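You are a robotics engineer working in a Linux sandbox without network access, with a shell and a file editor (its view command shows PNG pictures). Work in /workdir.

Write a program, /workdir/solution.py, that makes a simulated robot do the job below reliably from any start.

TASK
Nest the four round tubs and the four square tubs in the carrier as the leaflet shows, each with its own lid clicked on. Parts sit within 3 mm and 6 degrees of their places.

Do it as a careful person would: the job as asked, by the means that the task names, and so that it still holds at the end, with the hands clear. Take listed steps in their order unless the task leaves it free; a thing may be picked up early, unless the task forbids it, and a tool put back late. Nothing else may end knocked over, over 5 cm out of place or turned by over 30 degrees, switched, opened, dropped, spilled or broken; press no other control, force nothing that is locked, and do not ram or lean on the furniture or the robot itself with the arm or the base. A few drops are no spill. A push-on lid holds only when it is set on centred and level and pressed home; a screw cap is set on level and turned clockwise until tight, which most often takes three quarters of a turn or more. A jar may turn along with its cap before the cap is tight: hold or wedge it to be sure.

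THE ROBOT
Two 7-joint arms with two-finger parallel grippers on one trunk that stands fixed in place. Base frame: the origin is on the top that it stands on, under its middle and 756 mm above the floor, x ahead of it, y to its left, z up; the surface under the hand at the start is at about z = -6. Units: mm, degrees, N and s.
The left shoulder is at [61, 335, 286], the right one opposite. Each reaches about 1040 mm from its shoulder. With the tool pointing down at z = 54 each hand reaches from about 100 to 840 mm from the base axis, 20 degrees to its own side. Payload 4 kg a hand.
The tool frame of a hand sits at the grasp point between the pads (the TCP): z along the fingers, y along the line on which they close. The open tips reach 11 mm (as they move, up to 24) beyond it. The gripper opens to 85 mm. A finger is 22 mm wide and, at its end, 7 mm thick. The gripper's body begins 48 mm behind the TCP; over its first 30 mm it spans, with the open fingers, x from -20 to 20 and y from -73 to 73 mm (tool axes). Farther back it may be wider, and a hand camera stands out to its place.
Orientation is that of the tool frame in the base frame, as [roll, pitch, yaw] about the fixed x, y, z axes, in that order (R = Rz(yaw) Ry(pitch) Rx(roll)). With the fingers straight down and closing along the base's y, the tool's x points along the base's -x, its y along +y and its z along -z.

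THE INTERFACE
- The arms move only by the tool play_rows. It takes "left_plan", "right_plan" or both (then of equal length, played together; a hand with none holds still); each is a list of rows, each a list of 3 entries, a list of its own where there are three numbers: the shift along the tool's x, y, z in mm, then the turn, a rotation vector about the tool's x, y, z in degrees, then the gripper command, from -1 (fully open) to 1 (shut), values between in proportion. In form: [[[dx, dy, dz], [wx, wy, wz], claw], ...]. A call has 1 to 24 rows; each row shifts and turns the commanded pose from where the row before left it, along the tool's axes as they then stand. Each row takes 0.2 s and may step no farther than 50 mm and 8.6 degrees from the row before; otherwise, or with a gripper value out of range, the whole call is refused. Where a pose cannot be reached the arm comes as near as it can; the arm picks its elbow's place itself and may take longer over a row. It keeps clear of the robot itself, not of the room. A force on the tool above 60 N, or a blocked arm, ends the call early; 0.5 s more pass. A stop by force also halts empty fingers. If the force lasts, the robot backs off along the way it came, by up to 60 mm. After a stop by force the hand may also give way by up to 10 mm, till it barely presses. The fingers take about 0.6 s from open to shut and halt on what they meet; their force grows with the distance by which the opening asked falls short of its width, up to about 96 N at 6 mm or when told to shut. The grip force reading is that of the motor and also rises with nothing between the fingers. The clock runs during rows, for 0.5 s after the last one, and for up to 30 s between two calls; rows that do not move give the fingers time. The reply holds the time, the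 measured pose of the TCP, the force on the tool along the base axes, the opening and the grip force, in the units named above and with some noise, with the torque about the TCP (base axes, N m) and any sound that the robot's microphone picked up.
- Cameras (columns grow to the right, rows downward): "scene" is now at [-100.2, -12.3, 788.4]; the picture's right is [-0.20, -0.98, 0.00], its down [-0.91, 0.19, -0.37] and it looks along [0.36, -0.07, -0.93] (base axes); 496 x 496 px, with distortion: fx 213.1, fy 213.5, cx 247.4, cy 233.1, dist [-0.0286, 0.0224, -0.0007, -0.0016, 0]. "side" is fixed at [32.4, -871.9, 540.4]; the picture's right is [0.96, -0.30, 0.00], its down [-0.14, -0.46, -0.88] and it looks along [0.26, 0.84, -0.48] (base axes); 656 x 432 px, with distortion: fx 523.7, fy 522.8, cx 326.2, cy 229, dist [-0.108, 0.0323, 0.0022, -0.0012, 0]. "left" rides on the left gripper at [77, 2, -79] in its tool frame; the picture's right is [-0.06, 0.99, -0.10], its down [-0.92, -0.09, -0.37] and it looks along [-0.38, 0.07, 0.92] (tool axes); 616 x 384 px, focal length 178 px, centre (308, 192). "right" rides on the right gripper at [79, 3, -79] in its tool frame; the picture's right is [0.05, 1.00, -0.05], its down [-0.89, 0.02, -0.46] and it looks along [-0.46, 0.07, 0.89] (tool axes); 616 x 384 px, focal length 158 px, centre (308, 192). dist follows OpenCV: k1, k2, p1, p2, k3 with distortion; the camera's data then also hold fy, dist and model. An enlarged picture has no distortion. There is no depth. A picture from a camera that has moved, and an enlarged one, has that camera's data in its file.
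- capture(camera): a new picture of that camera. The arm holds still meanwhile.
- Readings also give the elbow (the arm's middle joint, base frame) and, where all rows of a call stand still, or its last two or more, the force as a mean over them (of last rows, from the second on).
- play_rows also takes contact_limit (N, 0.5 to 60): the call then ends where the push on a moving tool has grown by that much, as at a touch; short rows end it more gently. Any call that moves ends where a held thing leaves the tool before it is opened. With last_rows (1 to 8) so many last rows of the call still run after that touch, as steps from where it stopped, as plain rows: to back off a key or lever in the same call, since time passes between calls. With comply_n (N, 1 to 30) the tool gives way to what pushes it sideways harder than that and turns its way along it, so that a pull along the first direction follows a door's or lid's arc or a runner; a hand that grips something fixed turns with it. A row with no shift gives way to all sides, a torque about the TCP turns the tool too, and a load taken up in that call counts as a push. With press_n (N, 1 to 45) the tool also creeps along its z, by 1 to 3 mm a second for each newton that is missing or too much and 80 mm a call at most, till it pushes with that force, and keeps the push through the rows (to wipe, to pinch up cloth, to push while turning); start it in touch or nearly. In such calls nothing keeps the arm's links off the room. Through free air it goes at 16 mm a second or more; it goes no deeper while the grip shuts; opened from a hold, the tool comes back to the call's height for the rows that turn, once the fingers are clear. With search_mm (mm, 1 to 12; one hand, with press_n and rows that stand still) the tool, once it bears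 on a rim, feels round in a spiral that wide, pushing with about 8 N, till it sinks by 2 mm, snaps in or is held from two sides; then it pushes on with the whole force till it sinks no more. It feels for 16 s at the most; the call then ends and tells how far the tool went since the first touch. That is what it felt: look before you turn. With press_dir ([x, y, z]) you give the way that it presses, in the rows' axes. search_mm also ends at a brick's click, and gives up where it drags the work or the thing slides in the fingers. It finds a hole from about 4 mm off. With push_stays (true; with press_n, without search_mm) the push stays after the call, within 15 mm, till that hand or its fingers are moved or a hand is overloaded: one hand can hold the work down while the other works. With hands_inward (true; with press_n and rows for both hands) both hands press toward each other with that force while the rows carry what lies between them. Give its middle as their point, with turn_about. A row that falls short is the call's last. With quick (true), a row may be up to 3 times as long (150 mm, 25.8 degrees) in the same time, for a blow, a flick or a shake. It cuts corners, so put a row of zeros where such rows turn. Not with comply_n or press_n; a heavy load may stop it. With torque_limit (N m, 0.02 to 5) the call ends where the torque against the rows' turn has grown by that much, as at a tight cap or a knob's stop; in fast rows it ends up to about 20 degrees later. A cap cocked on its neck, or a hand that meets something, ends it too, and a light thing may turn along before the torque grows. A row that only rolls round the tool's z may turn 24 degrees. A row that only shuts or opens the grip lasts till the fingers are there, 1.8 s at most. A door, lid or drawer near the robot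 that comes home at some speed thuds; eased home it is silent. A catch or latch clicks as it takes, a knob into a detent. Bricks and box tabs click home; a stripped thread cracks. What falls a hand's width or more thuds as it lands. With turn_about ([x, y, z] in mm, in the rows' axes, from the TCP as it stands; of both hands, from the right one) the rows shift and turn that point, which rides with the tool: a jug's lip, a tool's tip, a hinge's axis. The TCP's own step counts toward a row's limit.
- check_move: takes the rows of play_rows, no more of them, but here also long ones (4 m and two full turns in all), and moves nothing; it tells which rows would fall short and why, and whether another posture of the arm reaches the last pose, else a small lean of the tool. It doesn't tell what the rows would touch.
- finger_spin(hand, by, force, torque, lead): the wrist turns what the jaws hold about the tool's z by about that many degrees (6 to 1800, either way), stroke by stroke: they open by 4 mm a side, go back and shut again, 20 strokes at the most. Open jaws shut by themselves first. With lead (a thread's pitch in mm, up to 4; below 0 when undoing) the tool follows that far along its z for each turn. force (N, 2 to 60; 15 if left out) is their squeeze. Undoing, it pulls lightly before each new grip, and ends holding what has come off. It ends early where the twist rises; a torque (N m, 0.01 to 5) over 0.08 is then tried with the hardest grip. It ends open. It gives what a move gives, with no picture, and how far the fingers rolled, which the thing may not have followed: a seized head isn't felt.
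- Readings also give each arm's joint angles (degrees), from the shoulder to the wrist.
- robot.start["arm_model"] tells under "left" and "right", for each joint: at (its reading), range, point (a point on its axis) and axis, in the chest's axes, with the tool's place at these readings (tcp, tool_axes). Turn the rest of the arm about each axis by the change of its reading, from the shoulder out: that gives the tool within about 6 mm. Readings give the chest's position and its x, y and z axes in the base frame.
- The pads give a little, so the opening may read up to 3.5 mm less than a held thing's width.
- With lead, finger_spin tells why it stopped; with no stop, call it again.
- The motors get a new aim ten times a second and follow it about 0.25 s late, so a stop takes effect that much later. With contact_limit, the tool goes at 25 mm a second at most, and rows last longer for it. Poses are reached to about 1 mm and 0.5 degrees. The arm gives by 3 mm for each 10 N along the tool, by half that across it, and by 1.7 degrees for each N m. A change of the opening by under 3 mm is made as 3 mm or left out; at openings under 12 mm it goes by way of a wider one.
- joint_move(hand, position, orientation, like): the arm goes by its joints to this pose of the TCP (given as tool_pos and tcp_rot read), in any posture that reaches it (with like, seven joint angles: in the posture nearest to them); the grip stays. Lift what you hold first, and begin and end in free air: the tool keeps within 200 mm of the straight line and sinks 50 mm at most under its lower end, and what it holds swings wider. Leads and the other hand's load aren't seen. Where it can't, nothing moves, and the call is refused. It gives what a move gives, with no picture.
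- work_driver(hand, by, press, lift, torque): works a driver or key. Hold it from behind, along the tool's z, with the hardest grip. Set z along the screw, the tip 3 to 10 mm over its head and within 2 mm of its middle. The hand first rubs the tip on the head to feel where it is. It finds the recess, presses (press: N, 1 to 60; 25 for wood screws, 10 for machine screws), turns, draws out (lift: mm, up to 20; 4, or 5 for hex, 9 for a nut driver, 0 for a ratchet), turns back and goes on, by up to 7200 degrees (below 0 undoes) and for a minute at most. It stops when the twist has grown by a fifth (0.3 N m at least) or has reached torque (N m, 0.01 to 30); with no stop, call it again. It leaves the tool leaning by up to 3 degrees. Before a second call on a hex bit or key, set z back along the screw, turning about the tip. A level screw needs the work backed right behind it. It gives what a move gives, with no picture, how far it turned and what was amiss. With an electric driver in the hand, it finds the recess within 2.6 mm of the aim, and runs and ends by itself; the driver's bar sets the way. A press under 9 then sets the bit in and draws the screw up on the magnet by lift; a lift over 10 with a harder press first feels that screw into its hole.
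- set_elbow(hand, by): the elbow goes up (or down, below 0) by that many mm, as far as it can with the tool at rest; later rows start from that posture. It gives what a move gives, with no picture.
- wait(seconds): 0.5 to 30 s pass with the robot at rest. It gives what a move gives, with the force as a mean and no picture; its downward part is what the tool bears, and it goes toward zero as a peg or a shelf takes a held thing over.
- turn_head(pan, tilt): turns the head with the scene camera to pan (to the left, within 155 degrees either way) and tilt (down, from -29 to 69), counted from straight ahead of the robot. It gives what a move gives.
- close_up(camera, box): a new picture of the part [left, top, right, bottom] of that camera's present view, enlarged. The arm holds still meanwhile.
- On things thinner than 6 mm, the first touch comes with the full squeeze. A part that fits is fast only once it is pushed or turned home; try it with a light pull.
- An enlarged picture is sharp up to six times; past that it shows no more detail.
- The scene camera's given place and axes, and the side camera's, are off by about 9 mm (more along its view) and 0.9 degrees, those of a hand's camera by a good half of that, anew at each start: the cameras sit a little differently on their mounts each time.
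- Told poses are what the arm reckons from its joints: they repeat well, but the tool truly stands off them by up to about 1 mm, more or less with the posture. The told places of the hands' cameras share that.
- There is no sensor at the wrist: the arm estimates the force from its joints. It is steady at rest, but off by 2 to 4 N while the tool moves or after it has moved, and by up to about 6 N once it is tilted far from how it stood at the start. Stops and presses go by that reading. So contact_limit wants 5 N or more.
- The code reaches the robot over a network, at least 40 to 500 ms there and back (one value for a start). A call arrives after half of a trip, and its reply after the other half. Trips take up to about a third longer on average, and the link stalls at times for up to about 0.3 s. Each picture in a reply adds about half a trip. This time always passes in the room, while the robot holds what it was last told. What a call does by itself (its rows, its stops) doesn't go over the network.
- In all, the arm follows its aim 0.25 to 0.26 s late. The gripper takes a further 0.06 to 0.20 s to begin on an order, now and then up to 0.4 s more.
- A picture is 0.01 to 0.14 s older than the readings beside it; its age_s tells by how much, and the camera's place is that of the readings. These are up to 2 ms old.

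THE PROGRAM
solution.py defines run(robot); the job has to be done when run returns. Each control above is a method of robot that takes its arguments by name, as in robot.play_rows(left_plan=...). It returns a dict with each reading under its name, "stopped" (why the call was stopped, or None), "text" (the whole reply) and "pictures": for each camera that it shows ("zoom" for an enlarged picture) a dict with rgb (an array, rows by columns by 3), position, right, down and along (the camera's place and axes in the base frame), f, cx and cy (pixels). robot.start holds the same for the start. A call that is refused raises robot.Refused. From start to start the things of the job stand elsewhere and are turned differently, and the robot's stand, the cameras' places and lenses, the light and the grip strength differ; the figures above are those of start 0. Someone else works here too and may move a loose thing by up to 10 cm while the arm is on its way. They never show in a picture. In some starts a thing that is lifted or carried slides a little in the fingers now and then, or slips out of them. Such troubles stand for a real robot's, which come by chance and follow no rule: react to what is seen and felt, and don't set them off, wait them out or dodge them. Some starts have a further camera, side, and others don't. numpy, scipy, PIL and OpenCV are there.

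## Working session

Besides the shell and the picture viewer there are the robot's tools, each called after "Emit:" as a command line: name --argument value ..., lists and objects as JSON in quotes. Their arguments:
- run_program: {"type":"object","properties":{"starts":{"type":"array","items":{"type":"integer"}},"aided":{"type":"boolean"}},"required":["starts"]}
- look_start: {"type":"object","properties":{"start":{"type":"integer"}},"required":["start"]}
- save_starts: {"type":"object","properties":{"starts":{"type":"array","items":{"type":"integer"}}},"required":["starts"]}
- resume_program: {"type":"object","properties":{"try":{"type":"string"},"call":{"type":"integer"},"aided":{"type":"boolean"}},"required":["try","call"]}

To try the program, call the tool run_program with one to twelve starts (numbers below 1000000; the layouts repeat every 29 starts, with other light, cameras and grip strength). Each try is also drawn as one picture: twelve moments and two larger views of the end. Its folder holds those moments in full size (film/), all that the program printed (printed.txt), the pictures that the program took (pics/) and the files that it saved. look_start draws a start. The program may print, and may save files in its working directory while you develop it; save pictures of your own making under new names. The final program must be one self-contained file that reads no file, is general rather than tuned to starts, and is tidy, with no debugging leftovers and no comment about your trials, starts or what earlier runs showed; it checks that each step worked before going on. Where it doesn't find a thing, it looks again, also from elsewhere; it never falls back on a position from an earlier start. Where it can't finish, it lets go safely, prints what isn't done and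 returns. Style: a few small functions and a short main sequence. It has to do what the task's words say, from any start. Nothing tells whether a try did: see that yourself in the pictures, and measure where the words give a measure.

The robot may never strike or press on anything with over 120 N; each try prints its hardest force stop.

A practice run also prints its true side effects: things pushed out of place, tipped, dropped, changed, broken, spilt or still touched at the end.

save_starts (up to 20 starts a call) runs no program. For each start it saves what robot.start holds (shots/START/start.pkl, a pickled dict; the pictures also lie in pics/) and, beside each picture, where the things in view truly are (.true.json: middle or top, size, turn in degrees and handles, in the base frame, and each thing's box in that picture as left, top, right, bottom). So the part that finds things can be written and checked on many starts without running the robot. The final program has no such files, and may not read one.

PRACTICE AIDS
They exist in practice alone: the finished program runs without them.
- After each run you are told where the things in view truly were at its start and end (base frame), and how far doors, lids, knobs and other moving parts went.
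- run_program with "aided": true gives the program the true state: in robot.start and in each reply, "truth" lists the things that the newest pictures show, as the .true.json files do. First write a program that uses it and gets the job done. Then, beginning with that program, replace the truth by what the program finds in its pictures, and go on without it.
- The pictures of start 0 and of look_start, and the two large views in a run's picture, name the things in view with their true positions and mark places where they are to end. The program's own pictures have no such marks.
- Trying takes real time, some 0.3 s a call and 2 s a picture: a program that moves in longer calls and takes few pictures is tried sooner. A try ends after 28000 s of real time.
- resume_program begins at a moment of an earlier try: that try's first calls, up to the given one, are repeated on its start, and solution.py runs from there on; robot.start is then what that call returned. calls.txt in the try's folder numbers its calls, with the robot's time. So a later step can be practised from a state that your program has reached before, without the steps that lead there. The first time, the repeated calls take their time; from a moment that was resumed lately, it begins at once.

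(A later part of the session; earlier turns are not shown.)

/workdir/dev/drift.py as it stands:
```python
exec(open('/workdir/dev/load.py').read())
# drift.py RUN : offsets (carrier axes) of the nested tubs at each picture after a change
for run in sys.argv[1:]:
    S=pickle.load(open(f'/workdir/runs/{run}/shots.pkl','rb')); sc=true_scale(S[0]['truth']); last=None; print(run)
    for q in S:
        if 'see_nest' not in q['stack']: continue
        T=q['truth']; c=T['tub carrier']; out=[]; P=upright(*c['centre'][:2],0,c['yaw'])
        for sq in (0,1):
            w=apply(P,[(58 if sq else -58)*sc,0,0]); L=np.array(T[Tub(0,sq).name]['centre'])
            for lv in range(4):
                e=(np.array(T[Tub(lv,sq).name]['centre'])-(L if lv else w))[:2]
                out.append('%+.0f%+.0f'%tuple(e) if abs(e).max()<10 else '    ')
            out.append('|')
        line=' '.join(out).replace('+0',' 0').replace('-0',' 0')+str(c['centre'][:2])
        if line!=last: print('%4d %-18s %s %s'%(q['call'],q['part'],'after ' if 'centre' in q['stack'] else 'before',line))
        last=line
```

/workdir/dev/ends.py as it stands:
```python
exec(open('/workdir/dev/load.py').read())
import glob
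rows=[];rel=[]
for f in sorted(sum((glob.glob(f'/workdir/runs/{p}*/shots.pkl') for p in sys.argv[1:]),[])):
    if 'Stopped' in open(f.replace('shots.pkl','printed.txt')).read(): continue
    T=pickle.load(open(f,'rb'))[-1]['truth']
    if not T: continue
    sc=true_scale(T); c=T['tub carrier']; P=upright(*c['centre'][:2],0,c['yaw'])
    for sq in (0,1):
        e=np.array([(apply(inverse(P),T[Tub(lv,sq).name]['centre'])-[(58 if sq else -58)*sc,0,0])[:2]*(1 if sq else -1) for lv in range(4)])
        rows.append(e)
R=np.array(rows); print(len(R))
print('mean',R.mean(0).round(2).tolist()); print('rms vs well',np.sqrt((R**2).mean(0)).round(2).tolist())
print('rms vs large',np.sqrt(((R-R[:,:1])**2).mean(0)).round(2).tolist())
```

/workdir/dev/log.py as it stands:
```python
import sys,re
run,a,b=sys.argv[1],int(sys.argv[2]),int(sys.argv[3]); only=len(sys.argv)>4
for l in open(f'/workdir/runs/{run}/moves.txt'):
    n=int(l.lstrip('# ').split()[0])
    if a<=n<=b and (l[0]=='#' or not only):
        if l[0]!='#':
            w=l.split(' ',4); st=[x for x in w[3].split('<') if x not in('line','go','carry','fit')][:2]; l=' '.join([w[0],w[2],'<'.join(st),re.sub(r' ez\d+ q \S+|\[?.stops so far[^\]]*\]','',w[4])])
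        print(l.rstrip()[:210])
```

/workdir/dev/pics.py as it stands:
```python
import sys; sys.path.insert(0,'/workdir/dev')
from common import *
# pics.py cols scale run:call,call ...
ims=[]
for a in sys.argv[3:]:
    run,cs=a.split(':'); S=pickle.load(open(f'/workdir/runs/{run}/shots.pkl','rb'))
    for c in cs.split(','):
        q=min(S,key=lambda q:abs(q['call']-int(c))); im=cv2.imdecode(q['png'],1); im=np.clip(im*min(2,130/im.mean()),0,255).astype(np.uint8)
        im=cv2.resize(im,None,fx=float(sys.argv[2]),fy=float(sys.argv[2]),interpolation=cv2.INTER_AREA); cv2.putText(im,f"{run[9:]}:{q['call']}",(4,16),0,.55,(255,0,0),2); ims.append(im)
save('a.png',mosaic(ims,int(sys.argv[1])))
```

Emit:
run_program --starts '[26,39,40,49,58,62,65,66,73,74,76,81]' --aided true

```text
start 26: the program ran to its end; ended at 1418 s after 936 calls; force stops 0; side effects: none; picture: runs/024_start26/film.png
truly, at the start (base frame, mm): tub carrier middle [358.0, -86.0, 6.0], turned 178.0 degrees; tiny round tub middle [299.0, -263.0, 29.0], turned -127.0 degrees; small round tub middle [210.0, -450.0, 38.0], turned 122.0 degrees; medium round tub middle [294.0, -457.0, 47.0], turned -71.0 degrees; large round tub middle [507.0, 246.0, 57.0], turned 96.0 degrees; tiny square tub middle [255.0, 108.0, 29.0], turned -107.0 degrees; small square tub middle [262.0, 293.0, 38.0], turned 93.0 degrees; medium square tub middle [370.0, 296.0, 47.0], turned -110.0 degrees; large square tub middle [391.0, -483.0, 57.0], turned 81.0 degrees; tiny round lid middle [215.0, -290.0, 27.0], turned 15.0 degrees; small round lid middle [265.0, 217.0, 27.0], turned -120.0 degrees; medium round lid middle [283.0, -367.0, 27.0], turned 5.0 degrees; large round lid middle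 [463.0, 128.0, 27.0], turned 106.0 degrees; tiny square lid middle [378.0, 93.0, 27.0], turned 156.0 degrees; small square lid middle [177.0, -362.0, 27.0], turned 178.0 degrees; medium square lid middle [361.0, 182.0, 27.0], turned 7.0 degrees
truly, at the end (base frame, mm): tub carrier middle [357.0, -86.0, 6.0], turned 178.0 degrees; tiny round tub middle [411.0, -88.0, 20.0], turned -126.0 degrees; small round tub middle [411.0, -88.0, 26.0], turned 178.0 degrees; medium round tub middle [411.0, -89.0, 33.0], turned -30.0 degrees; large round tub middle [411.0, -88.0, 39.0], turned 63.0 degrees; tiny square tub middle [302.0, -85.0, 20.0], turned 88.0 degrees; small square tub middle [302.0, -84.0, 26.0], turned 88.0 degrees; medium square tub middle [301.0, -85.0, 33.0], turned 179.0 degrees; large square tub middle [302.0, -85.0, 39.0], turned 178.0 degrees; tiny round lid middle [411.0, -88.0, 36.0], turned 26.0 degrees; small round lid middle [411.0, -88.0, 52.0], turned -169.0 degrees; medium round lid middle [411.0, -89.0, 67.0], turned 60.0 degrees; large round lid middle [411.0, -88.0, 83.0], turned 88.0 degrees; tiny square lid middle [302.0, -85.0, 36.0], turned 88.0 degrees; small square lid middle [302.0, -84.0, 52.0], turned 88.0 degrees; medium square lid middle [301.0, -85.0, 67.0], turned -92.0 degrees
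medium square lid: it is not where it was
END 0.9 0.9 1.4 1.4 0.9 0.9 0.9 0.9 0.9 1.4 1.4 0.1 0.1 0.9 0.9
real 1471 cpu 71 pics 177

start 39: the program ran to its end; ended at 1187 s after 862 calls; force stops 0; side effects: none; picture: runs/024_start39/film.png
truly, at the start (base frame, mm): tub carrier middle [233.0, -169.0, 5.0], turned 121.0 degrees; tiny round tub middle [422.0, 198.0, 27.0], turned 5.0 degrees; small round tub middle [279.0, 32.0, 36.0], turned 7.0 degrees; medium round tub middle [356.0, 28.0, 45.0], turned 163.0 degrees; large round tub middle [404.0, -426.0, 54.0], turned 55.0 degrees; tiny square tub middle [300.0, 229.0, 27.0], turned -139.0 degrees; small square tub middle [197.0, -371.0, 36.0], turned 82.0 degrees; medium square tub middle [313.0, -391.0, 45.0], turned 90.0 degrees; large square tub middle [468.0, 22.0, 54.0], turned -79.0 degrees; tiny round lid middle [296.0, -575.0, 25.0], turned 153.0 degrees; small round lid middle [275.0, 108.0, 25.0], turned 59.0 degrees; medium round lid middle [364.0, 125.0, 25.0], turned 166.0 degrees; large round lid middle [389.0, -528.0, 25.0], turned -91.0 degrees; tiny square lid middle [205.0, -541.0, 25.0], turned 44.0 degrees; small square lid middle [170.0, -455.0, 25.0], turned 66.0 degrees; medium square lid middle [271.0, -480.0, 25.0], turned 149.0 degrees
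truly, at the end (base frame, mm): tub carrier middle [233.0, -169.0, 5.0], turned 121.0 degrees; tiny round tub middle [260.0, -217.0, 19.0], turned -54.0 degrees; small round tub middle [260.0, -217.0, 25.0], turned -8.0 degrees; medium round tub middle [260.0, -216.0, 32.0], turned 133.0 degrees; large round tub middle [259.0, -215.0, 38.0], turned 41.0 degrees; tiny square tub middle [206.0, -122.0, 19.0], turned -150.0 degrees; small square tub middle [205.0, -122.0, 25.0], turned -150.0 degrees; medium square tub middle [206.0, -123.0, 32.0], turned 121.0 degrees; large square tub middle [205.0, -123.0, 38.0], turned -60.0 degrees; small round lid middle [260.0, -217.0, 50.0], turned 30.0 degrees; medium round lid middle [260.0, -216.0, 65.0], turned 121.0 degrees; large round lid middle [259.0, -215.0, 81.0], turned -151.0 degrees; tiny square lid middle [206.0, -123.0, 35.0], turned 30.0 degrees; small square lid middle [205.0, -122.0, 50.0], turned -150.0 degrees; medium square lid middle [206.0, -123.0, 65.0], turned -149.0 degrees; large square lid middle [205.0, -123.0, 81.0], turned -60.0 degrees
END 1.8 1.8 1.1 1.1 1.9 1.9 1.9 1.9 0.3 0.8 0.8 0.8 0.8 1.1 0.8
real 1287 cpu 62 pics 165

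start 40: the program ran to its end; ended at 1021 s after 764 calls; force stops 0; side effects: none; picture: runs/024_start40/film.png
truly, at the start (base frame, mm): tub carrier middle [348.0, 14.0, 8.0], turned -90.0 degrees; tiny round tub middle [312.0, 440.0, 30.0], turned 117.0 degrees; small round tub middle [445.0, -173.0, 39.0], turned -76.0 degrees; medium round tub middle [365.0, -175.0, 48.0], turned 140.0 degrees; large round tub middle [243.0, 237.0, 57.0], turned 46.0 degrees; tiny square tub middle [357.0, -374.0, 30.0], turned 102.0 degrees; small square tub middle [418.0, 233.0, 39.0], turned -61.0 degrees; medium square tub middle [330.0, 242.0, 48.0], turned 1.0 degrees; large square tub middle [244.0, -194.0, 57.0], turned -15.0 degrees; tiny round lid middle [440.0, -343.0, 27.0], turned 44.0 degrees; small round lid middle [452.0, -259.0, 27.0], turned 155.0 degrees; medium round lid middle [343.0, 331.0, 27.0], turned 1.0 degrees; large round lid middle [226.0, -323.0, 27.0], turned 156.0 degrees; tiny square lid middle [412.0, 435.0, 27.0], turned -99.0 degrees; small square lid middle [429.0, 334.0, 27.0], turned -122.0 degrees; medium square lid middle [348.0, -292.0, 27.0], turned -173.0 degrees
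truly, at the end (base frame, mm): tub carrier middle [348.0, 14.0, 8.0], turned -90.0 degrees; tiny round tub middle [349.0, 70.0, 22.0], turned -134.0 degrees; small round tub middle [348.0, 69.0, 28.0], turned -16.0 degrees; medium round tub middle [349.0, 69.0, 34.0], turned 170.0 degrees; large round tub middle [349.0, 69.0, 41.0], turned 31.0 degrees; tiny square tub middle [348.0, -40.0, 22.0], turned 89.0 degrees; small square tub middle [348.0, -41.0, 28.0], turned 180.0 degrees; medium square tub middle [349.0, -41.0, 34.0], turned -90.0 degrees; large square tub middle [349.0, -41.0, 41.0], turned 0.0 degrees; tiny round lid middle [349.0, 70.0, 38.0], turned 43.0 degrees; small round lid middle [348.0, 69.0, 53.0], turned 169.0 degrees; medium round lid middle [343.0, 331.0, 27.0], turned 1.0 degrees; large round lid middle [226.0, -323.0, 27.0], turned 156.0 degrees; tiny square lid middle [348.0, -40.0, 38.0], turned -91.0 degrees; small square lid middle [348.0, -41.0, 53.0], turned 180.0 degrees; medium square lid middle [375.0, -93.0, 30.0], turned 180.0 degrees
! 664 l ['travel', 'go'] ['stopped in row 7 (left hand): the held thing left the tool; the commanded pose is now the measured one']
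medium square lid: it slipped out of the fingers
Stopped, the medium square lid is lost. Not done: medium square lid, medium round lid, large square lid, large round lid
END 1.1 410.0z-57 1.1 262.6z-41 0.6 0.6 1.9 1.9 1.1 1.1 59.1z-38 0.6 0.6 0.4 0.4
real 1086 cpu 94 pics 165

start 49: the program ran to its end; ended at 1279 s after 945 calls; force stops 0; side effects: none; picture: runs/024_start49/film.png
truly, at the start (base frame, mm): tub carrier middle [255.0, 332.0, 8.0], turned -179.0 degrees; tiny round tub middle [200.0, 736.0, 32.0], turned -111.0 degrees; small round tub middle [96.0, 530.0, 42.0], turned 44.0 degrees; medium round tub middle [232.0, 532.0, 52.0], turned -40.0 degrees; large round tub middle [334.0, 553.0, 62.0], turned 17.0 degrees; tiny square tub middle [262.0, -140.0, 32.0], turned -92.0 degrees; small square tub middle [197.0, 29.0, 42.0], turned 178.0 degrees; medium square tub middle [312.0, 48.0, 52.0], turned 93.0 degrees; large square tub middle [417.0, 71.0, 62.0], turned -180.0 degrees; tiny round lid middle [117.0, 704.0, 30.0], turned -68.0 degrees; small round lid middle [99.0, 619.0, 30.0], turned -38.0 degrees; medium round lid middle [319.0, -55.0, 30.0], turned -121.0 degrees; large round lid middle [424.0, -34.0, 30.0], turned 37.0 degrees; tiny square lid middle [373.0, -117.0, 30.0], turned 162.0 degrees; small square lid middle [223.0, -48.0, 30.0], turned -160.0 degrees; medium square lid middle [189.0, 657.0, 30.0], turned -119.0 degrees
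truly, at the end (base frame, mm): tub carrier middle [255.0, 332.0, 8.0], turned -179.0 degrees; tiny round tub middle [316.0, 334.0, 24.0], turned -101.0 degrees; small round tub middle [315.0, 334.0, 31.0], turned -63.0 degrees; medium round tub middle [315.0, 334.0, 38.0], turned -115.0 degrees; large round tub middle [315.0, 334.0, 44.0], turned 17.0 degrees; tiny square tub middle [198.0, 333.0, 24.0], turned -179.0 degrees; small square tub middle [198.0, 332.0, 31.0], turned 91.0 degrees; medium square tub middle [197.0, 332.0, 38.0], turned 0.0 degrees; large square tub middle [196.0, 332.0, 44.0], turned 91.0 degrees; tiny round lid middle [316.0, 334.0, 41.0], turned -114.0 degrees; small round lid middle [315.0, 334.0, 58.0], turned -99.0 degrees; medium round lid middle [315.0, 334.0, 75.0], turned -106.0 degrees; large round lid middle [315.0, 334.0, 92.0], turned 66.0 degrees; tiny square lid middle [198.0, 333.0, 41.0], turned 90.0 degrees; small square lid middle [198.0, 332.0, 58.0], turned -179.0 degrees; medium square lid middle [197.0, 332.0, 75.0], turned 0.0 degrees
END 1.2 1.2 1.2 1.2 1.2 1.2 2.0 2.0 1.1 1.6 1.6 2.5 2.5 3.0 3.0
real 1385 cpu 68 pics 169

start 58: the program ran to its end; ended at 1317 s after 820 calls; force stops 0; side effects: none; picture: runs/024_start58/film.png
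truly, at the start (base frame, mm): tub carrier middle [335.0, -76.0, 6.0], turned -31.0 degrees; tiny round tub middle [425.0, -454.0, 28.0], turned -17.0 degrees; small round tub middle [431.0, -261.0, 38.0], turned -29.0 degrees; medium round tub middle [312.0, -266.0, 47.0], turned 97.0 degrees; large round tub middle [221.0, -281.0, 57.0], turned -105.0 degrees; tiny square tub middle [312.0, -441.0, 28.0], turned 135.0 degrees; small square tub middle [428.0, 115.0, 38.0], turned -44.0 degrees; medium square tub middle [340.0, 133.0, 47.0], turned -174.0 degrees; large square tub middle [235.0, 136.0, 57.0], turned 5.0 degrees; tiny round lid middle [324.0, 325.0, 26.0], turned 125.0 degrees; small round lid middle [432.0, -334.0, 26.0], turned -82.0 degrees; medium round lid middle [352.0, -370.0, 26.0], turned 75.0 degrees; large round lid middle [240.0, -389.0, 26.0], turned -7.0 degrees; tiny square lid middle [427.0, 289.0, 26.0], turned -88.0 degrees; small square lid middle [447.0, 212.0, 26.0], turned 165.0 degrees; medium square lid middle [340.0, 237.0, 26.0], turned -81.0 degrees
truly, at the end (base frame, mm): tub carrier middle [335.0, -76.0, 6.0], turned -31.0 degrees; tiny round tub middle [284.0, -45.0, 21.0], turned 72.0 degrees; small round tub middle [285.0, -45.0, 27.0], turned 90.0 degrees; medium round tub middle [285.0, -45.0, 34.0], turned 97.0 degrees; large round tub middle [286.0, -45.0, 41.0], turned -61.0 degrees; tiny square tub middle [384.0, -105.0, 21.0], turned 149.0 degrees; small square tub middle [384.0, -105.0, 27.0], turned -31.0 degrees; medium square tub middle [386.0, -105.0, 34.0], turned 149.0 degrees; large square tub middle [385.0, -105.0, 41.0], turned -31.0 degrees; tiny round lid middle [284.0, -45.0, 38.0], turned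 123.0 degrees; small round lid middle [285.0, -45.0, 54.0], turned -128.0 degrees; medium round lid middle [285.0, -45.0, 71.0], turned 149.0 degrees; large round lid middle [286.0, -45.0, 87.0], turned 9.0 degrees; tiny square lid middle [384.0, -105.0, 38.0], turned -31.0 degrees; small square lid middle [384.0, -105.0, 54.0], turned 149.0 degrees; medium square lid middle [386.0, -105.0, 71.0], turned -121.0 degrees
END 1.3 1.3 1.2 1.2 1.2 1.2 1.7 1.7 0.9 1.6 1.6 1.1 1.1 1.1 1.1
real 1371 cpu 62 pics 159

start 62: the program ran to its end; ended at 1224 s after 940 calls; force stops 0; side effects: none; picture: runs/024_start62/film.png
truly, at the start (base frame, mm): tub carrier middle [265.0, 275.0, 2.0], turned -114.0 degrees; tiny round tub middle [305.0, 664.0, 23.0], turned -111.0 degrees; small round tub middle [182.0, 470.0, 32.0], turned -34.0 degrees; medium round tub middle [268.0, 468.0, 41.0], turned -166.0 degrees; large round tub middle [376.0, 468.0, 50.0], turned -28.0 degrees; tiny square tub middle [142.0, -100.0, 23.0], turned 39.0 degrees; small square tub middle [187.0, 73.0, 32.0], turned 47.0 degrees; medium square tub middle [276.0, 44.0, 41.0], turned 157.0 degrees; large square tub middle [385.0, 31.0, 50.0], turned 9.0 degrees; tiny round lid middle [279.0, -133.0, 21.0], turned -75.0 degrees; small round lid middle [160.0, 587.0, 21.0], turned -132.0 degrees; medium round lid middle [259.0, -38.0, 21.0], turned 72.0 degrees; large round lid middle [371.0, 606.0, 21.0], turned 141.0 degrees; tiny square lid middle [211.0, 658.0, 21.0], turned -141.0 degrees; small square lid middle [157.0, -14.0, 21.0], turned 76.0 degrees; medium square lid middle [279.0, 579.0, 21.0], turned 115.0 degrees
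truly, at the end (base frame, mm): tub carrier middle [265.0, 275.0, 2.0], turned -114.0 degrees; tiny round tub middle [286.0, 324.0, 16.0], turned -143.0 degrees; small round tub middle [286.0, 325.0, 22.0], turned -147.0 degrees; medium round tub middle [286.0, 324.0, 28.0], turned 110.0 degrees; large round tub middle [286.0, 325.0, 35.0], turned -7.0 degrees; tiny square tub middle [243.0, 225.0, 16.0], turned 67.0 degrees; small square tub middle [243.0, 226.0, 22.0], turned 66.0 degrees; medium square tub middle [243.0, 226.0, 28.0], turned 156.0 degrees; large square tub middle [243.0, 226.0, 34.0], turned 66.0 degrees; tiny round lid middle [286.0, 324.0, 31.0], turned -53.0 degrees; small round lid middle [286.0, 325.0, 47.0], turned 70.0 degrees; medium round lid middle [286.0, 324.0, 62.0], turned 109.0 degrees; large round lid middle [286.0, 325.0, 77.0], turned -32.0 degrees; tiny square lid middle [243.0, 225.0, 31.0], turned 157.0 degrees; small square lid middle [243.0, 226.0, 47.0], turned 156.0 degrees; medium square lid middle [243.0, 226.0, 62.0], turned 66.0 degrees
END 1.3 1.3 0.8 0.8 1.3 1.3 0.8 0.8 0.2 0.2 0.2 0.2 0.2 1.0 1.0
real 1302 cpu 71 pics 179

start 65: the program ran to its end; ended at 1077 s after 796 calls; force stops 0; side effects: none; picture: runs/024_start65/film.png
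truly, at the start (base frame, mm): tub carrier middle [324.0, 226.0, 12.0], turned 173.0 degrees; tiny round tub middle [404.0, 648.0, 35.0], turned -12.0 degrees; small round tub middle [290.0, 410.0, 45.0], turned -129.0 degrees; medium round tub middle [391.0, 444.0, 55.0], turned -125.0 degrees; large round tub middle [484.0, 411.0, 66.0], turned 159.0 degrees; tiny square tub middle [305.0, 623.0, 35.0], turned -92.0 degrees; small square tub middle [198.0, 39.0, 45.0], turned -111.0 degrees; medium square tub middle [292.0, 43.0, 55.0], turned 179.0 degrees; large square tub middle [392.0, 45.0, 66.0], turned 90.0 degrees; tiny round lid middle [296.0, -159.0, 32.0], turned -34.0 degrees; small round lid middle [195.0, -40.0, 32.0], turned -131.0 degrees; medium round lid middle [298.0, -55.0, 32.0], turned 175.0 degrees; large round lid middle [399.0, -94.0, 32.0], turned 106.0 degrees; tiny square lid middle [226.0, -163.0, 32.0], turned 55.0 degrees; small square lid middle [292.0, 543.0, 32.0], turned 85.0 degrees; medium square lid middle [395.0, 540.0, 32.0], turned 90.0 degrees
truly, at the end (base frame, mm): tub carrier middle [324.0, 226.0, 12.0], turned 173.0 degrees; tiny round tub middle [385.0, 217.0, 28.0], turned 11.0 degrees; small round tub middle [385.0, 217.0, 35.0], turned -166.0 degrees; medium round tub middle [385.0, 217.0, 42.0], turned -163.0 degrees; large round tub middle [385.0, 217.0, 49.0], turned 121.0 degrees; tiny square tub middle [263.0, 233.0, 28.0], turned -97.0 degrees; small square tub middle [263.0, 233.0, 35.0], turned -7.0 degrees; medium square tub middle [262.0, 234.0, 42.0], turned 173.0 degrees; large square tub middle [263.0, 234.0, 49.0], turned 83.0 degrees; tiny round lid middle [385.0, 217.0, 45.0], turned -41.0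 degrees; small round lid middle [385.0, 217.0, 63.0], turned -74.0 degrees; medium round lid middle [385.0, 217.0, 80.0], turned -147.0 degrees; large round lid middle [385.0, 217.0, 98.0], turned 129.0 degrees; tiny square lid middle [263.0, 233.0, 45.0], turned -7.0 degrees; small square lid middle [263.0, 233.0, 63.0], turned -96.0 degrees; medium square lid middle [262.0, 235.0, 80.0], turned -7.0 degrees
END 1.5 1.5 1.5 1.5 1.5 1.5 1.5 1.5 0.5 1.3 1.9 0.5 0.5 0.5 0.5
real 1158 cpu 61 pics 162

start 66: the program ran to its end; ended at 1099 s after 740 calls; force stops 0; side effects: none; picture: runs/024_start66/film.png
truly, at the start (base frame, mm): tub carrier middle [329.0, -77.0, 4.0], turned 143.0 degrees; tiny round tub middle [350.0, 329.0, 25.0], turned -149.0 degrees; small round tub middle [278.0, 127.0, 34.0], turned -176.0 degrees; medium round tub middle [348.0, 158.0, 43.0], turned -91.0 degrees; large round tub middle [464.0, 165.0, 52.0], turned -49.0 degrees; tiny square tub middle [256.0, -505.0, 25.0], turned 14.0 degrees; small square tub middle [249.0, -343.0, 34.0], turned 71.0 degrees; medium square tub middle [334.0, -330.0, 43.0], turned 178.0 degrees; large square tub middle [463.0, -353.0, 52.0], turned -97.0 degrees; tiny round lid middle [254.0, 342.0, 23.0], turned 29.0 degrees; small round lid middle [238.0, 242.0, 23.0], turned 2.0 degrees; medium round lid middle [336.0, -440.0, 23.0], turned 142.0 degrees; large round lid middle [445.0, -483.0, 23.0], turned -123.0 degrees; tiny square lid middle [365.0, -531.0, 23.0], turned -159.0 degrees; small square lid middle [232.0, -429.0, 23.0], turned 161.0 degrees; medium square lid middle [346.0, 254.0, 23.0], turned -98.0 degrees
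truly, at the end (base frame, mm): tub carrier middle [329.0, -77.0, 4.0], turned 143.0 degrees; tiny round tub middle [371.0, -111.0, 18.0], turned -142.0 degrees; small round tub middle [371.0, -111.0, 24.0], turned 176.0 degrees; medium round tub middle [372.0, -111.0, 30.0], turned -113.0 degrees; large round tub middle [372.0, -111.0, 37.0], turned -57.0 degrees; tiny square tub middle [285.0, -45.0, 18.0], turned 143.0 degrees; small square tub middle [285.0, -45.0, 24.0], turned 143.0 degrees; medium square tub middle [286.0, -44.0, 30.0], turned 144.0 degrees; large square tub middle [286.0, -44.0, 37.0], turned -37.0 degrees; tiny round lid middle [371.0, -111.0, 33.0], turned 21.0 degrees; small round lid middle [371.0, -111.0, 49.0], turned -82.0 degrees; medium round lid middle [372.0, -111.0, 64.0], turned -165.0 degrees; large round lid middle [372.0, -111.0, 80.0], turned -115.0 degrees; tiny square lid middle [285.0, -45.0, 33.0], turned 143.0 degrees; small square lid middle [285.0, -45.0, 49.0], turned -127.0 degrees; medium square lid middle [286.0, -44.0, 64.0], turned -126.0 degrees
END 1.5 1.5 1.5 1.5 1.9 1.9 1.9 1.9 0.5 0.5 0.5 1.0 1.0 1.0 1.0
real 1213 cpu 54 pics 154

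start 73: the program ran to its end; ended at 1864 s after 1210 calls; force stops 0; side effects: none; picture: runs/024_start73/film.png
truly, at the start (base frame, mm): tub carrier middle [278.0, 247.0, 5.0], turned 150.0 degrees; tiny round tub middle [291.0, -164.0, 26.0], turned -145.0 degrees; small round tub middle [184.0, 483.0, 36.0], turned 144.0 degrees; medium round tub middle [267.0, 500.0, 46.0], turned -116.0 degrees; large round tub middle [375.0, 492.0, 56.0], turned 6.0 degrees; tiny square tub middle [280.0, 675.0, 26.0], turned 123.0 degrees; small square tub middle [225.0, 40.0, 36.0], turned 95.0 degrees; medium square tub middle [304.0, 27.0, 46.0], turned 90.0 degrees; large square tub middle [400.0, 21.0, 56.0], turned 179.0 degrees; tiny round lid middle [220.0, -127.0, 24.0], turned -173.0 degrees; small round lid middle [173.0, 574.0, 24.0], turned 58.0 degrees; medium round lid middle [261.0, 599.0, 24.0], turned -8.0 degrees; large round lid middle [354.0, 630.0, 24.0], turned 139.0 degrees; tiny square lid middle [158.0, 661.0, 24.0], turned 84.0 degrees; small square lid middle [192.0, -63.0, 24.0], turned 16.0 degrees; medium square lid middle [301.0, -79.0, 24.0], turned 90.0 degrees
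truly, at the end (base frame, mm): tub carrier middle [278.0, 247.0, 5.0], turned 150.0 degrees; tiny round tub middle [328.0, 217.0, 20.0], turned 111.0 degrees; small round tub middle [328.0, 216.0, 27.0], turned 114.0 degrees; medium round tub middle [328.0, 217.0, 34.0], turned -176.0 degrees; large round tub middle [328.0, 217.0, 41.0], turned -40.0 degrees; tiny square tub middle [228.0, 275.0, 20.0], turned 58.0 degrees; small square tub middle [227.0, 276.0, 27.0], turned 58.0 degrees; medium square tub middle [227.0, 276.0, 34.0], turned 58.0 degrees; large square tub middle [228.0, 276.0, 41.0], turned 149.0 degrees; tiny round lid middle [328.0, 217.0, 38.0], turned -121.0 degrees; small round lid middle [328.0, 216.0, 54.0], turned -17.0 degrees; medium round lid middle [328.0, 217.0, 71.0], turned -98.0 degrees; large round lid middle [328.0, 217.0, 88.0], turned 24.0 degrees; tiny square lid middle [228.0, 275.0, 37.0], turned -32.0 degrees; small square lid middle [227.0, 276.0, 54.0], turned 58.0 degrees; medium square lid middle [227.0, 276.0, 71.0], turned 148.0 degrees
! 740 r ['travel', 'go'] ['stopped in row 3 (right hand): the held thing left the tool; the commanded pose is now the measured one']
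small square lid: it slipped out of the fingers
! 741 r ['line', 'rise'] ['stopped in row 1 (right hand): the held thing left the tool; the commanded pose is now the measured one']
! 804 r ['travel', 'go'] ['stopped in row 7 (right hand): the held thing left the tool; the commanded pose is now the measured one']
small square lid: it slipped out of the fingers
END 1.2 1.2 1.2 1.2 1.9 1.9 1.2 1.2 1.2 0.5 0.5 0.5 0.5 1.9 1.9
real 1896 cpu 79 pics 206

start 74: the program ran to its end; ended at 1214 s after 888 calls; force stops 0; side effects: none; picture: runs/024_start74/film.png
truly, at the start (base frame, mm): tub carrier middle [320.0, -2.0, 11.0], turned 99.0 degrees; tiny round tub middle [260.0, 383.0, 32.0], turned 11.0 degrees; small round tub middle [275.0, 192.0, 42.0], turned 44.0 degrees; medium round tub middle [352.0, 217.0, 51.0], turned -141.0 degrees; large round tub middle [455.0, 230.0, 60.0], turned -175.0 degrees; tiny square tub middle [382.0, -431.0, 32.0], turned 108.0 degrees; small square tub middle [241.0, -239.0, 42.0], turned -123.0 degrees; medium square tub middle [365.0, -235.0, 51.0], turned -56.0 degrees; large square tub middle [461.0, -218.0, 60.0], turned 102.0 degrees; tiny round lid middle [356.0, 385.0, 30.0], turned 54.0 degrees; small round lid middle [257.0, -325.0, 30.0], turned 102.0 degrees; medium round lid middle [344.0, 312.0, 30.0], turned 10.0 degrees; large round lid middle [453.0, -366.0, 30.0], turned 47.0 degrees; tiny square lid middle [272.0, -427.0, 30.0], turned 27.0 degrees; small square lid middle [267.0, 279.0, 30.0], turned 10.0 degrees; medium square lid middle [349.0, -338.0, 30.0], turned 163.0 degrees
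truly, at the end (base frame, mm): tub carrier middle [320.0, -2.0, 11.0], turned 99.0 degrees; tiny round tub middle [330.0, -56.0, 26.0], turned 7.0 degrees; small round tub middle [330.0, -55.0, 32.0], turned 8.0 degrees; medium round tub middle [330.0, -57.0, 39.0], turned -176.0 degrees; large round tub middle [329.0, -56.0, 45.0], turned 149.0 degrees; tiny square tub middle [312.0, 54.0, 26.0], turned -171.0 degrees; small square tub middle [310.0, 54.0, 32.0], turned -171.0 degrees; medium square tub middle [310.0, 54.0, 39.0], turned -82.0 degrees; large square tub middle [311.0, 53.0, 45.0], turned 98.0 degrees; tiny round lid middle [330.0, -56.0, 42.0], turned -25.0 degrees; small round lid middle [330.0, -55.0, 58.0], turned 125.0 degrees; medium round lid middle [330.0, -57.0, 73.0], turned -41.0 degrees; large round lid middle [329.0, -56.0, 89.0], turned 55.0 degrees; tiny square lid middle [312.0, 55.0, 42.0], turned 9.0 degrees; small square lid middle [310.0, 54.0, 58.0], turned 9.0 degrees; medium square lid middle [310.0, 54.0, 73.0], turned -82.0 degrees
END 0.6 0.6 1.4 1.4 2.0 2.0 1.5 1.5 0.6 2.0 2.0 2.0 2.0 1.6 2.6
real 1348 cpu 62 pics 161

start 76: the program ran to its end; ended at 1323 s after 850 calls; force stops 0; side effects: none; picture: runs/024_start76/film.png
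truly, at the start (base frame, mm): tub carrier middle [374.0, 220.0, 4.0], turned 76.0 degrees; tiny round tub middle [217.0, -11.0, 27.0], turned 164.0 degrees; small round tub middle [193.0, -167.0, 37.0], turned -146.0 degrees; medium round tub middle [273.0, -201.0, 46.0], turned 176.0 degrees; large round tub middle [368.0, -214.0, 55.0], turned -46.0 degrees; tiny square tub middle [413.0, 388.0, 27.0], turned -98.0 degrees; small square tub middle [370.0, 597.0, 37.0], turned -134.0 degrees; medium square tub middle [448.0, 561.0, 46.0], turned -131.0 degrees; large square tub middle [544.0, 523.0, 55.0], turned -140.0 degrees; tiny round lid middle [343.0, -10.0, 25.0], turned -147.0 degrees; small round lid middle [199.0, -71.0, 25.0], turned -8.0 degrees; medium round lid middle [422.0, 465.0, 25.0], turned 32.0 degrees; large round lid middle [428.0, -78.0, 25.0], turned -44.0 degrees; tiny square lid middle [311.0, 419.0, 25.0], turned 49.0 degrees; small square lid middle [330.0, 526.0, 25.0], turned -118.0 degrees; medium square lid middle [321.0, -91.0, 25.0], turned 58.0 degrees
truly, at the end (base frame, mm): tub carrier middle [374.0, 220.0, 4.0], turned 76.0 degrees; tiny round tub middle [361.0, 165.0, 19.0], turned 147.0 degrees; small round tub middle [361.0, 166.0, 25.0], turned -163.0 degrees; medium round tub middle [361.0, 165.0, 32.0], turned -153.0 degrees; large round tub middle [361.0, 166.0, 38.0], turned 0.0 degrees; tiny square tub middle [388.0, 274.0, 19.0], turned -104.0 degrees; small square tub middle [388.0, 275.0, 25.0], turned -13.0 degrees; medium square tub middle [388.0, 275.0, 32.0], turned -104.0 degrees; large square tub middle [388.0, 275.0, 38.0], turned 166.0 degrees; tiny round lid middle [361.0, 165.0, 35.0], turned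 -136.0 degrees; small round lid middle [361.0, 166.0, 51.0], turned -11.0 degrees; medium round lid middle [361.0, 165.0, 67.0], turned -13.0 degrees; large round lid middle [361.0, 166.0, 83.0], turned -28.0 degrees; tiny square lid middle [388.0, 274.0, 35.0], turned 76.0 degrees; small square lid middle [388.0, 275.0, 51.0], turned 166.0 degrees; medium square lid middle [388.0, 275.0, 67.0], turned 76.0 degrees
END 0.8 0.8 0.8 0.8 0.8 0.8 0.8 0.8 0.6 0.6 0.6 0.6 0.6 0.7 0.7
real 1466 cpu 59 pics 155

start 81: the program ran to its end; ended at 1783 s after 1032 calls; force stops 0; side effects: none; picture: runs/024_start81/film.png
truly, at the start (base frame, mm): tub carrier middle [260.0, 27.0, 6.0], turned -85.0 degrees; tiny round tub middle [325.0, 433.0, 27.0], turned 2.0 degrees; small round tub middle [205.0, 217.0, 37.0], turned 141.0 degrees; medium round tub middle [314.0, 216.0, 46.0], turned 164.0 degrees; large round tub middle [399.0, 266.0, 55.0], turned -90.0 degrees; tiny square tub middle [265.0, -379.0, 27.0], turned -168.0 degrees; small square tub middle [248.0, -180.0, 37.0], turned -176.0 degrees; medium square tub middle [333.0, -189.0, 46.0], turned 86.0 degrees; large square tub middle [444.0, -185.0, 55.0], turned 82.0 degrees; tiny round lid middle [323.0, -402.0, 25.0], turned 70.0 degrees; small round lid middle [209.0, 306.0, 25.0], turned 156.0 degrees; medium round lid middle [318.0, -320.0, 25.0], turned -53.0 degrees; large round lid middle [396.0, 367.0, 25.0], turned 71.0 degrees; tiny square lid middle [188.0, 407.0, 25.0], turned -173.0 degrees; small square lid middle [230.0, -294.0, 25.0], turned 174.0 degrees; medium square lid middle [292.0, 350.0, 25.0], turned -78.0 degrees
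truly, at the end (base frame, mm): tub carrier middle [260.0, 27.0, 6.0], turned -85.0 degrees; tiny round tub middle [254.0, 84.0, 21.0], turned 141.0 degrees; small round tub middle [255.0, 84.0, 27.0], turned 147.0 degrees; medium round tub middle [255.0, 84.0, 34.0], turned -175.0 degrees; large round tub middle [255.0, 84.0, 40.0], turned -85.0 degrees; tiny square tub middle [264.0, -29.0, 21.0], turned -175.0 degrees; small square tub middle [264.0, -28.0, 27.0], turned -176.0 degrees; medium square tub middle [265.0, -29.0, 34.0], turned 95.0 degrees; large square tub middle [265.0, -29.0, 40.0], turned 95.0 degrees; tiny round lid middle [254.0, 84.0, 37.0], turned 101.0 degrees; small round lid middle [255.0, 84.0, 53.0], turned -168.0 degrees; medium round lid middle [255.0, 84.0, 69.0], turned 13.0 degrees; large round lid middle [255.0, 84.0, 85.0], turned 47.0 degrees; tiny square lid middle [264.0, -29.0, 37.0], turned -175.0 degrees; small square lid middle [264.0, -28.0, 53.0], turned -176.0 degrees; medium square lid middle [265.0, -29.0, 69.0], turned -175.0 degrees
small square tub: it is not where it was
! 630 l ['line', 'lower'] ['stopped in row 5 (left hand): the held thing left the tool; the commanded pose is now the measured one']
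tiny square lid: it slipped out of the fingers
END 1.3 1.3 1.3 1.3 1.3 1.3 1.7 1.7 0.3 0.3 0.3 1.2 1.2 0.9 0.9
real 1811 cpu 68 pics 186
```

```bash
cd /workdir; python3 dev/log.py 024_start40 664 770 x | cut -c1-140 | head -12; python3 dev/drift.py 024_start49 | cut -c1-80 | grep square | tail -14; c=$(grep "seek2" runs/024_start40/moves.txt | head -1 | cut -d' ' -f2); python3 dev/pics.py 3 0.7 024_start40:667,$((${c:-672}-3)),${c:-672}
```

```text
# 664 TROUBLE medium square lid it slipped out of the fingers
# 667 seek carrier 0.36 at[347.3,13.7,7.3] ERR[-0.7,-0.3,-0.7] a0.1
# 677 seek medium square lid 0.50 71.28 at[372.6,-101.6,29.3] ERR[-2.4,-8.6,-0.7] a-0.0 TILT110
# 685 seek2 medium square lid 0.01 26.37 at[378.8,-103.0,43.4] ERR[3.8,-10.0,13.4] a12.8 TILT110
 151 large square tub   after   0 0                |  0+1                |[255.0
 212 medium square tub  after   0 0  0 0           |  0+1 +1 0           |[255.0
 228 medium square tub  after   0 0  0 0           |  0+1  0 0           |[255.0
 257 small square tub   after   0 0  0 0           |  0+1  0 0 +1+1      |[255.0
 277 small square tub   after   0 0  0 0           |  0+1  0 0 +1 0      |[255.0
 295 small square tub   after   0 0  0 0           |  0+1  0 0  0 0      |[255.0
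 468 tiny square tub    after   0 0  0 0  0 0 +1-1 |  0+1  0 0  0 0  0+1 |[255.0
 655 small square lid   after   0 0  0-1  0 0 +1-1 |  0+1  0 0 +1 0 +1+1 |[255.0
 780 medium square lid  after   0 0  0 0 +1 0 +2 0 |  0+1 +1 0 +2 0 +2+1 |[255.0
 927 large square lid   after  +1+1  0 0  0 0 +1 0 |  0 0 +1 0 +2 0 +2+1 |[255.0
 944 large square lid   after  +1+1  0 0  0 0 +1 0 |  0+1 +1 0 +2 0 +2+1 |[255.0
```

View /workdir/view/a.png

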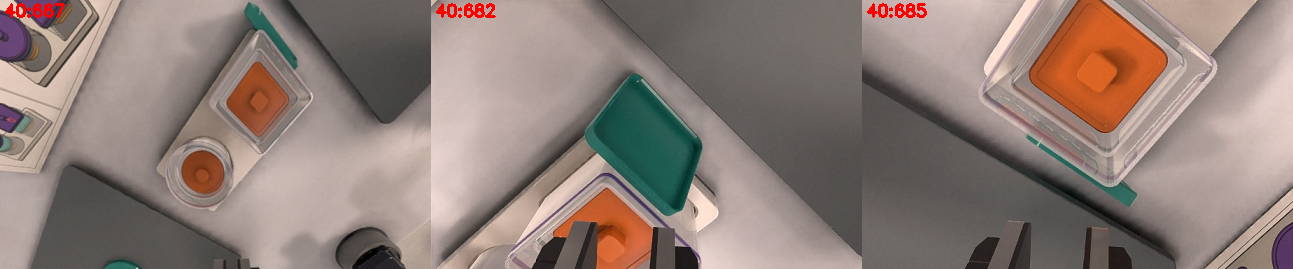

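```bash
cd /workdir && python3 dev/log.py 024_start49 455 945 x | grep "square" | grep "nest\|error" | cut -c1-125 | awk '!s[$0]++' | sed 's/resid \[[^]]*\] //; s/at\[[^]]*\] //' | tail -32; python3 dev/ends.py 023; python3 dev/ends.py 024
```

```text
# 468 nest medium square tub 0.65 1.81 ERR[1.2,0.2,-0.7] a-0.5
# 468 nest small square tub 0.63 0.31 ERR[1.2,0.1,-0.6] a-0.5
# 468 nest tiny square tub 0.62 -1.54 ERR[1.1,0.2,-0.4] a0.0
# 468 error medium square tub [0.3,-0.2] -0.05
# 468 error small square tub [0.4,-0.2] -0.06
# 468 error tiny square tub [-0.7,-0.3] 0.48
# 533 nest large square tub 0.71 0.78 ERR[1.4,0.6,0.2] a-0.4
# 533 nest medium square tub 0.64 1.88 ERR[1.1,0.3,-0.7] a-0.5
# 533 nest small square tub 0.66 0.53 ERR[1.2,0.2,-0.6] a-0.5
# 533 nest tiny square tub 0.63 -1.46 ERR[1.1,0.3,-0.4] a0.0
# 560 nest large square tub 0.73 0.69 ERR[1.3,0.7,0.2] a-0.4
# 560 nest medium square tub 0.62 1.91 ERR[0.9,0.2,-0.7] a-0.4
# 560 nest small square tub 0.64 0.20 ERR[0.8,-0.0,-0.6] a-0.2
# 560 nest tiny square lid 0.87 -1.80 ERR[0.9,0.1,0.0] a-0.5
# 560 error tiny square lid [-0.5,-0.4] -0.13
# 626 nest large square tub 0.71 0.57 ERR[1.4,0.4,0.2] a-0.4
# 626 nest medium square tub 0.62 1.78 ERR[1.0,-0.0,-0.7] a-0.4
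# 626 nest small square tub 0.65 0.10 ERR[1.0,-0.3,-0.6] a-0.1
# 655 nest large square tub 0.68 0.70 ERR[1.5,0.6,0.2] a-0.4
# 655 nest medium square tub 0.62 1.81 ERR[1.1,0.2,-0.7] a-0.5
# 655 nest small square lid 0.86 -1.84 ERR[0.6,0.3,-0.1] a-0.1
# 655 error small square lid [0.2,0.3] 0.29
# 747 nest large square tub 0.66 1.01 ERR[1.3,0.6,0.2] a-0.4
# 747 nest medium square tub 0.61 2.06 ERR[0.9,0.2,-0.7] a-0.5
# 780 nest large square tub 0.67 0.76 ERR[1.2,0.4,0.2] a-0.4
# 780 nest medium square lid 0.80 -0.42 ERR[0.7,0.6,-0.3] a-0.6
# 780 error medium square lid [0.5,-0.8] -0.23
# 893 nest large square tub 0.72 0.93 ERR[1.1,0.5,0.2] a-0.4
# 927 nest large square lid 0.79 0.03 at[196.8,331.3,91.5]
# 927 error large square lid [-1.2,0.3] -0.07
# 944 nest large square lid 0.77 0.17 at[197.4,332.5,91.5]
# 944 error large square lid [0.0,-0.3] -0.27
16
mean [[0.13, 0.29], [0.23, 0.16], [0.07, 0.42], [-0.17, 0.25]]
rms vs well [[0.65, 0.88], [0.82, 0.63], [0.86, 1.02], [0.88, 1.0]]
rms vs large [[0.0, 0.0], [0.49, 0.62], [0.53, 0.84], [0.66, 1.09]]
22
mean [[-0.01, -0.17], [0.3, -0.09], [0.03, -0.13], [0.09, -0.14]]
rms vs well [[0.63, 0.82], [0.79, 0.89], [0.91, 0.99], [1.02, 1.04]]
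rms vs large [[0.0, 0.0], [0.73, 0.44], [0.85, 0.64], [0.93, 0.77]]
```

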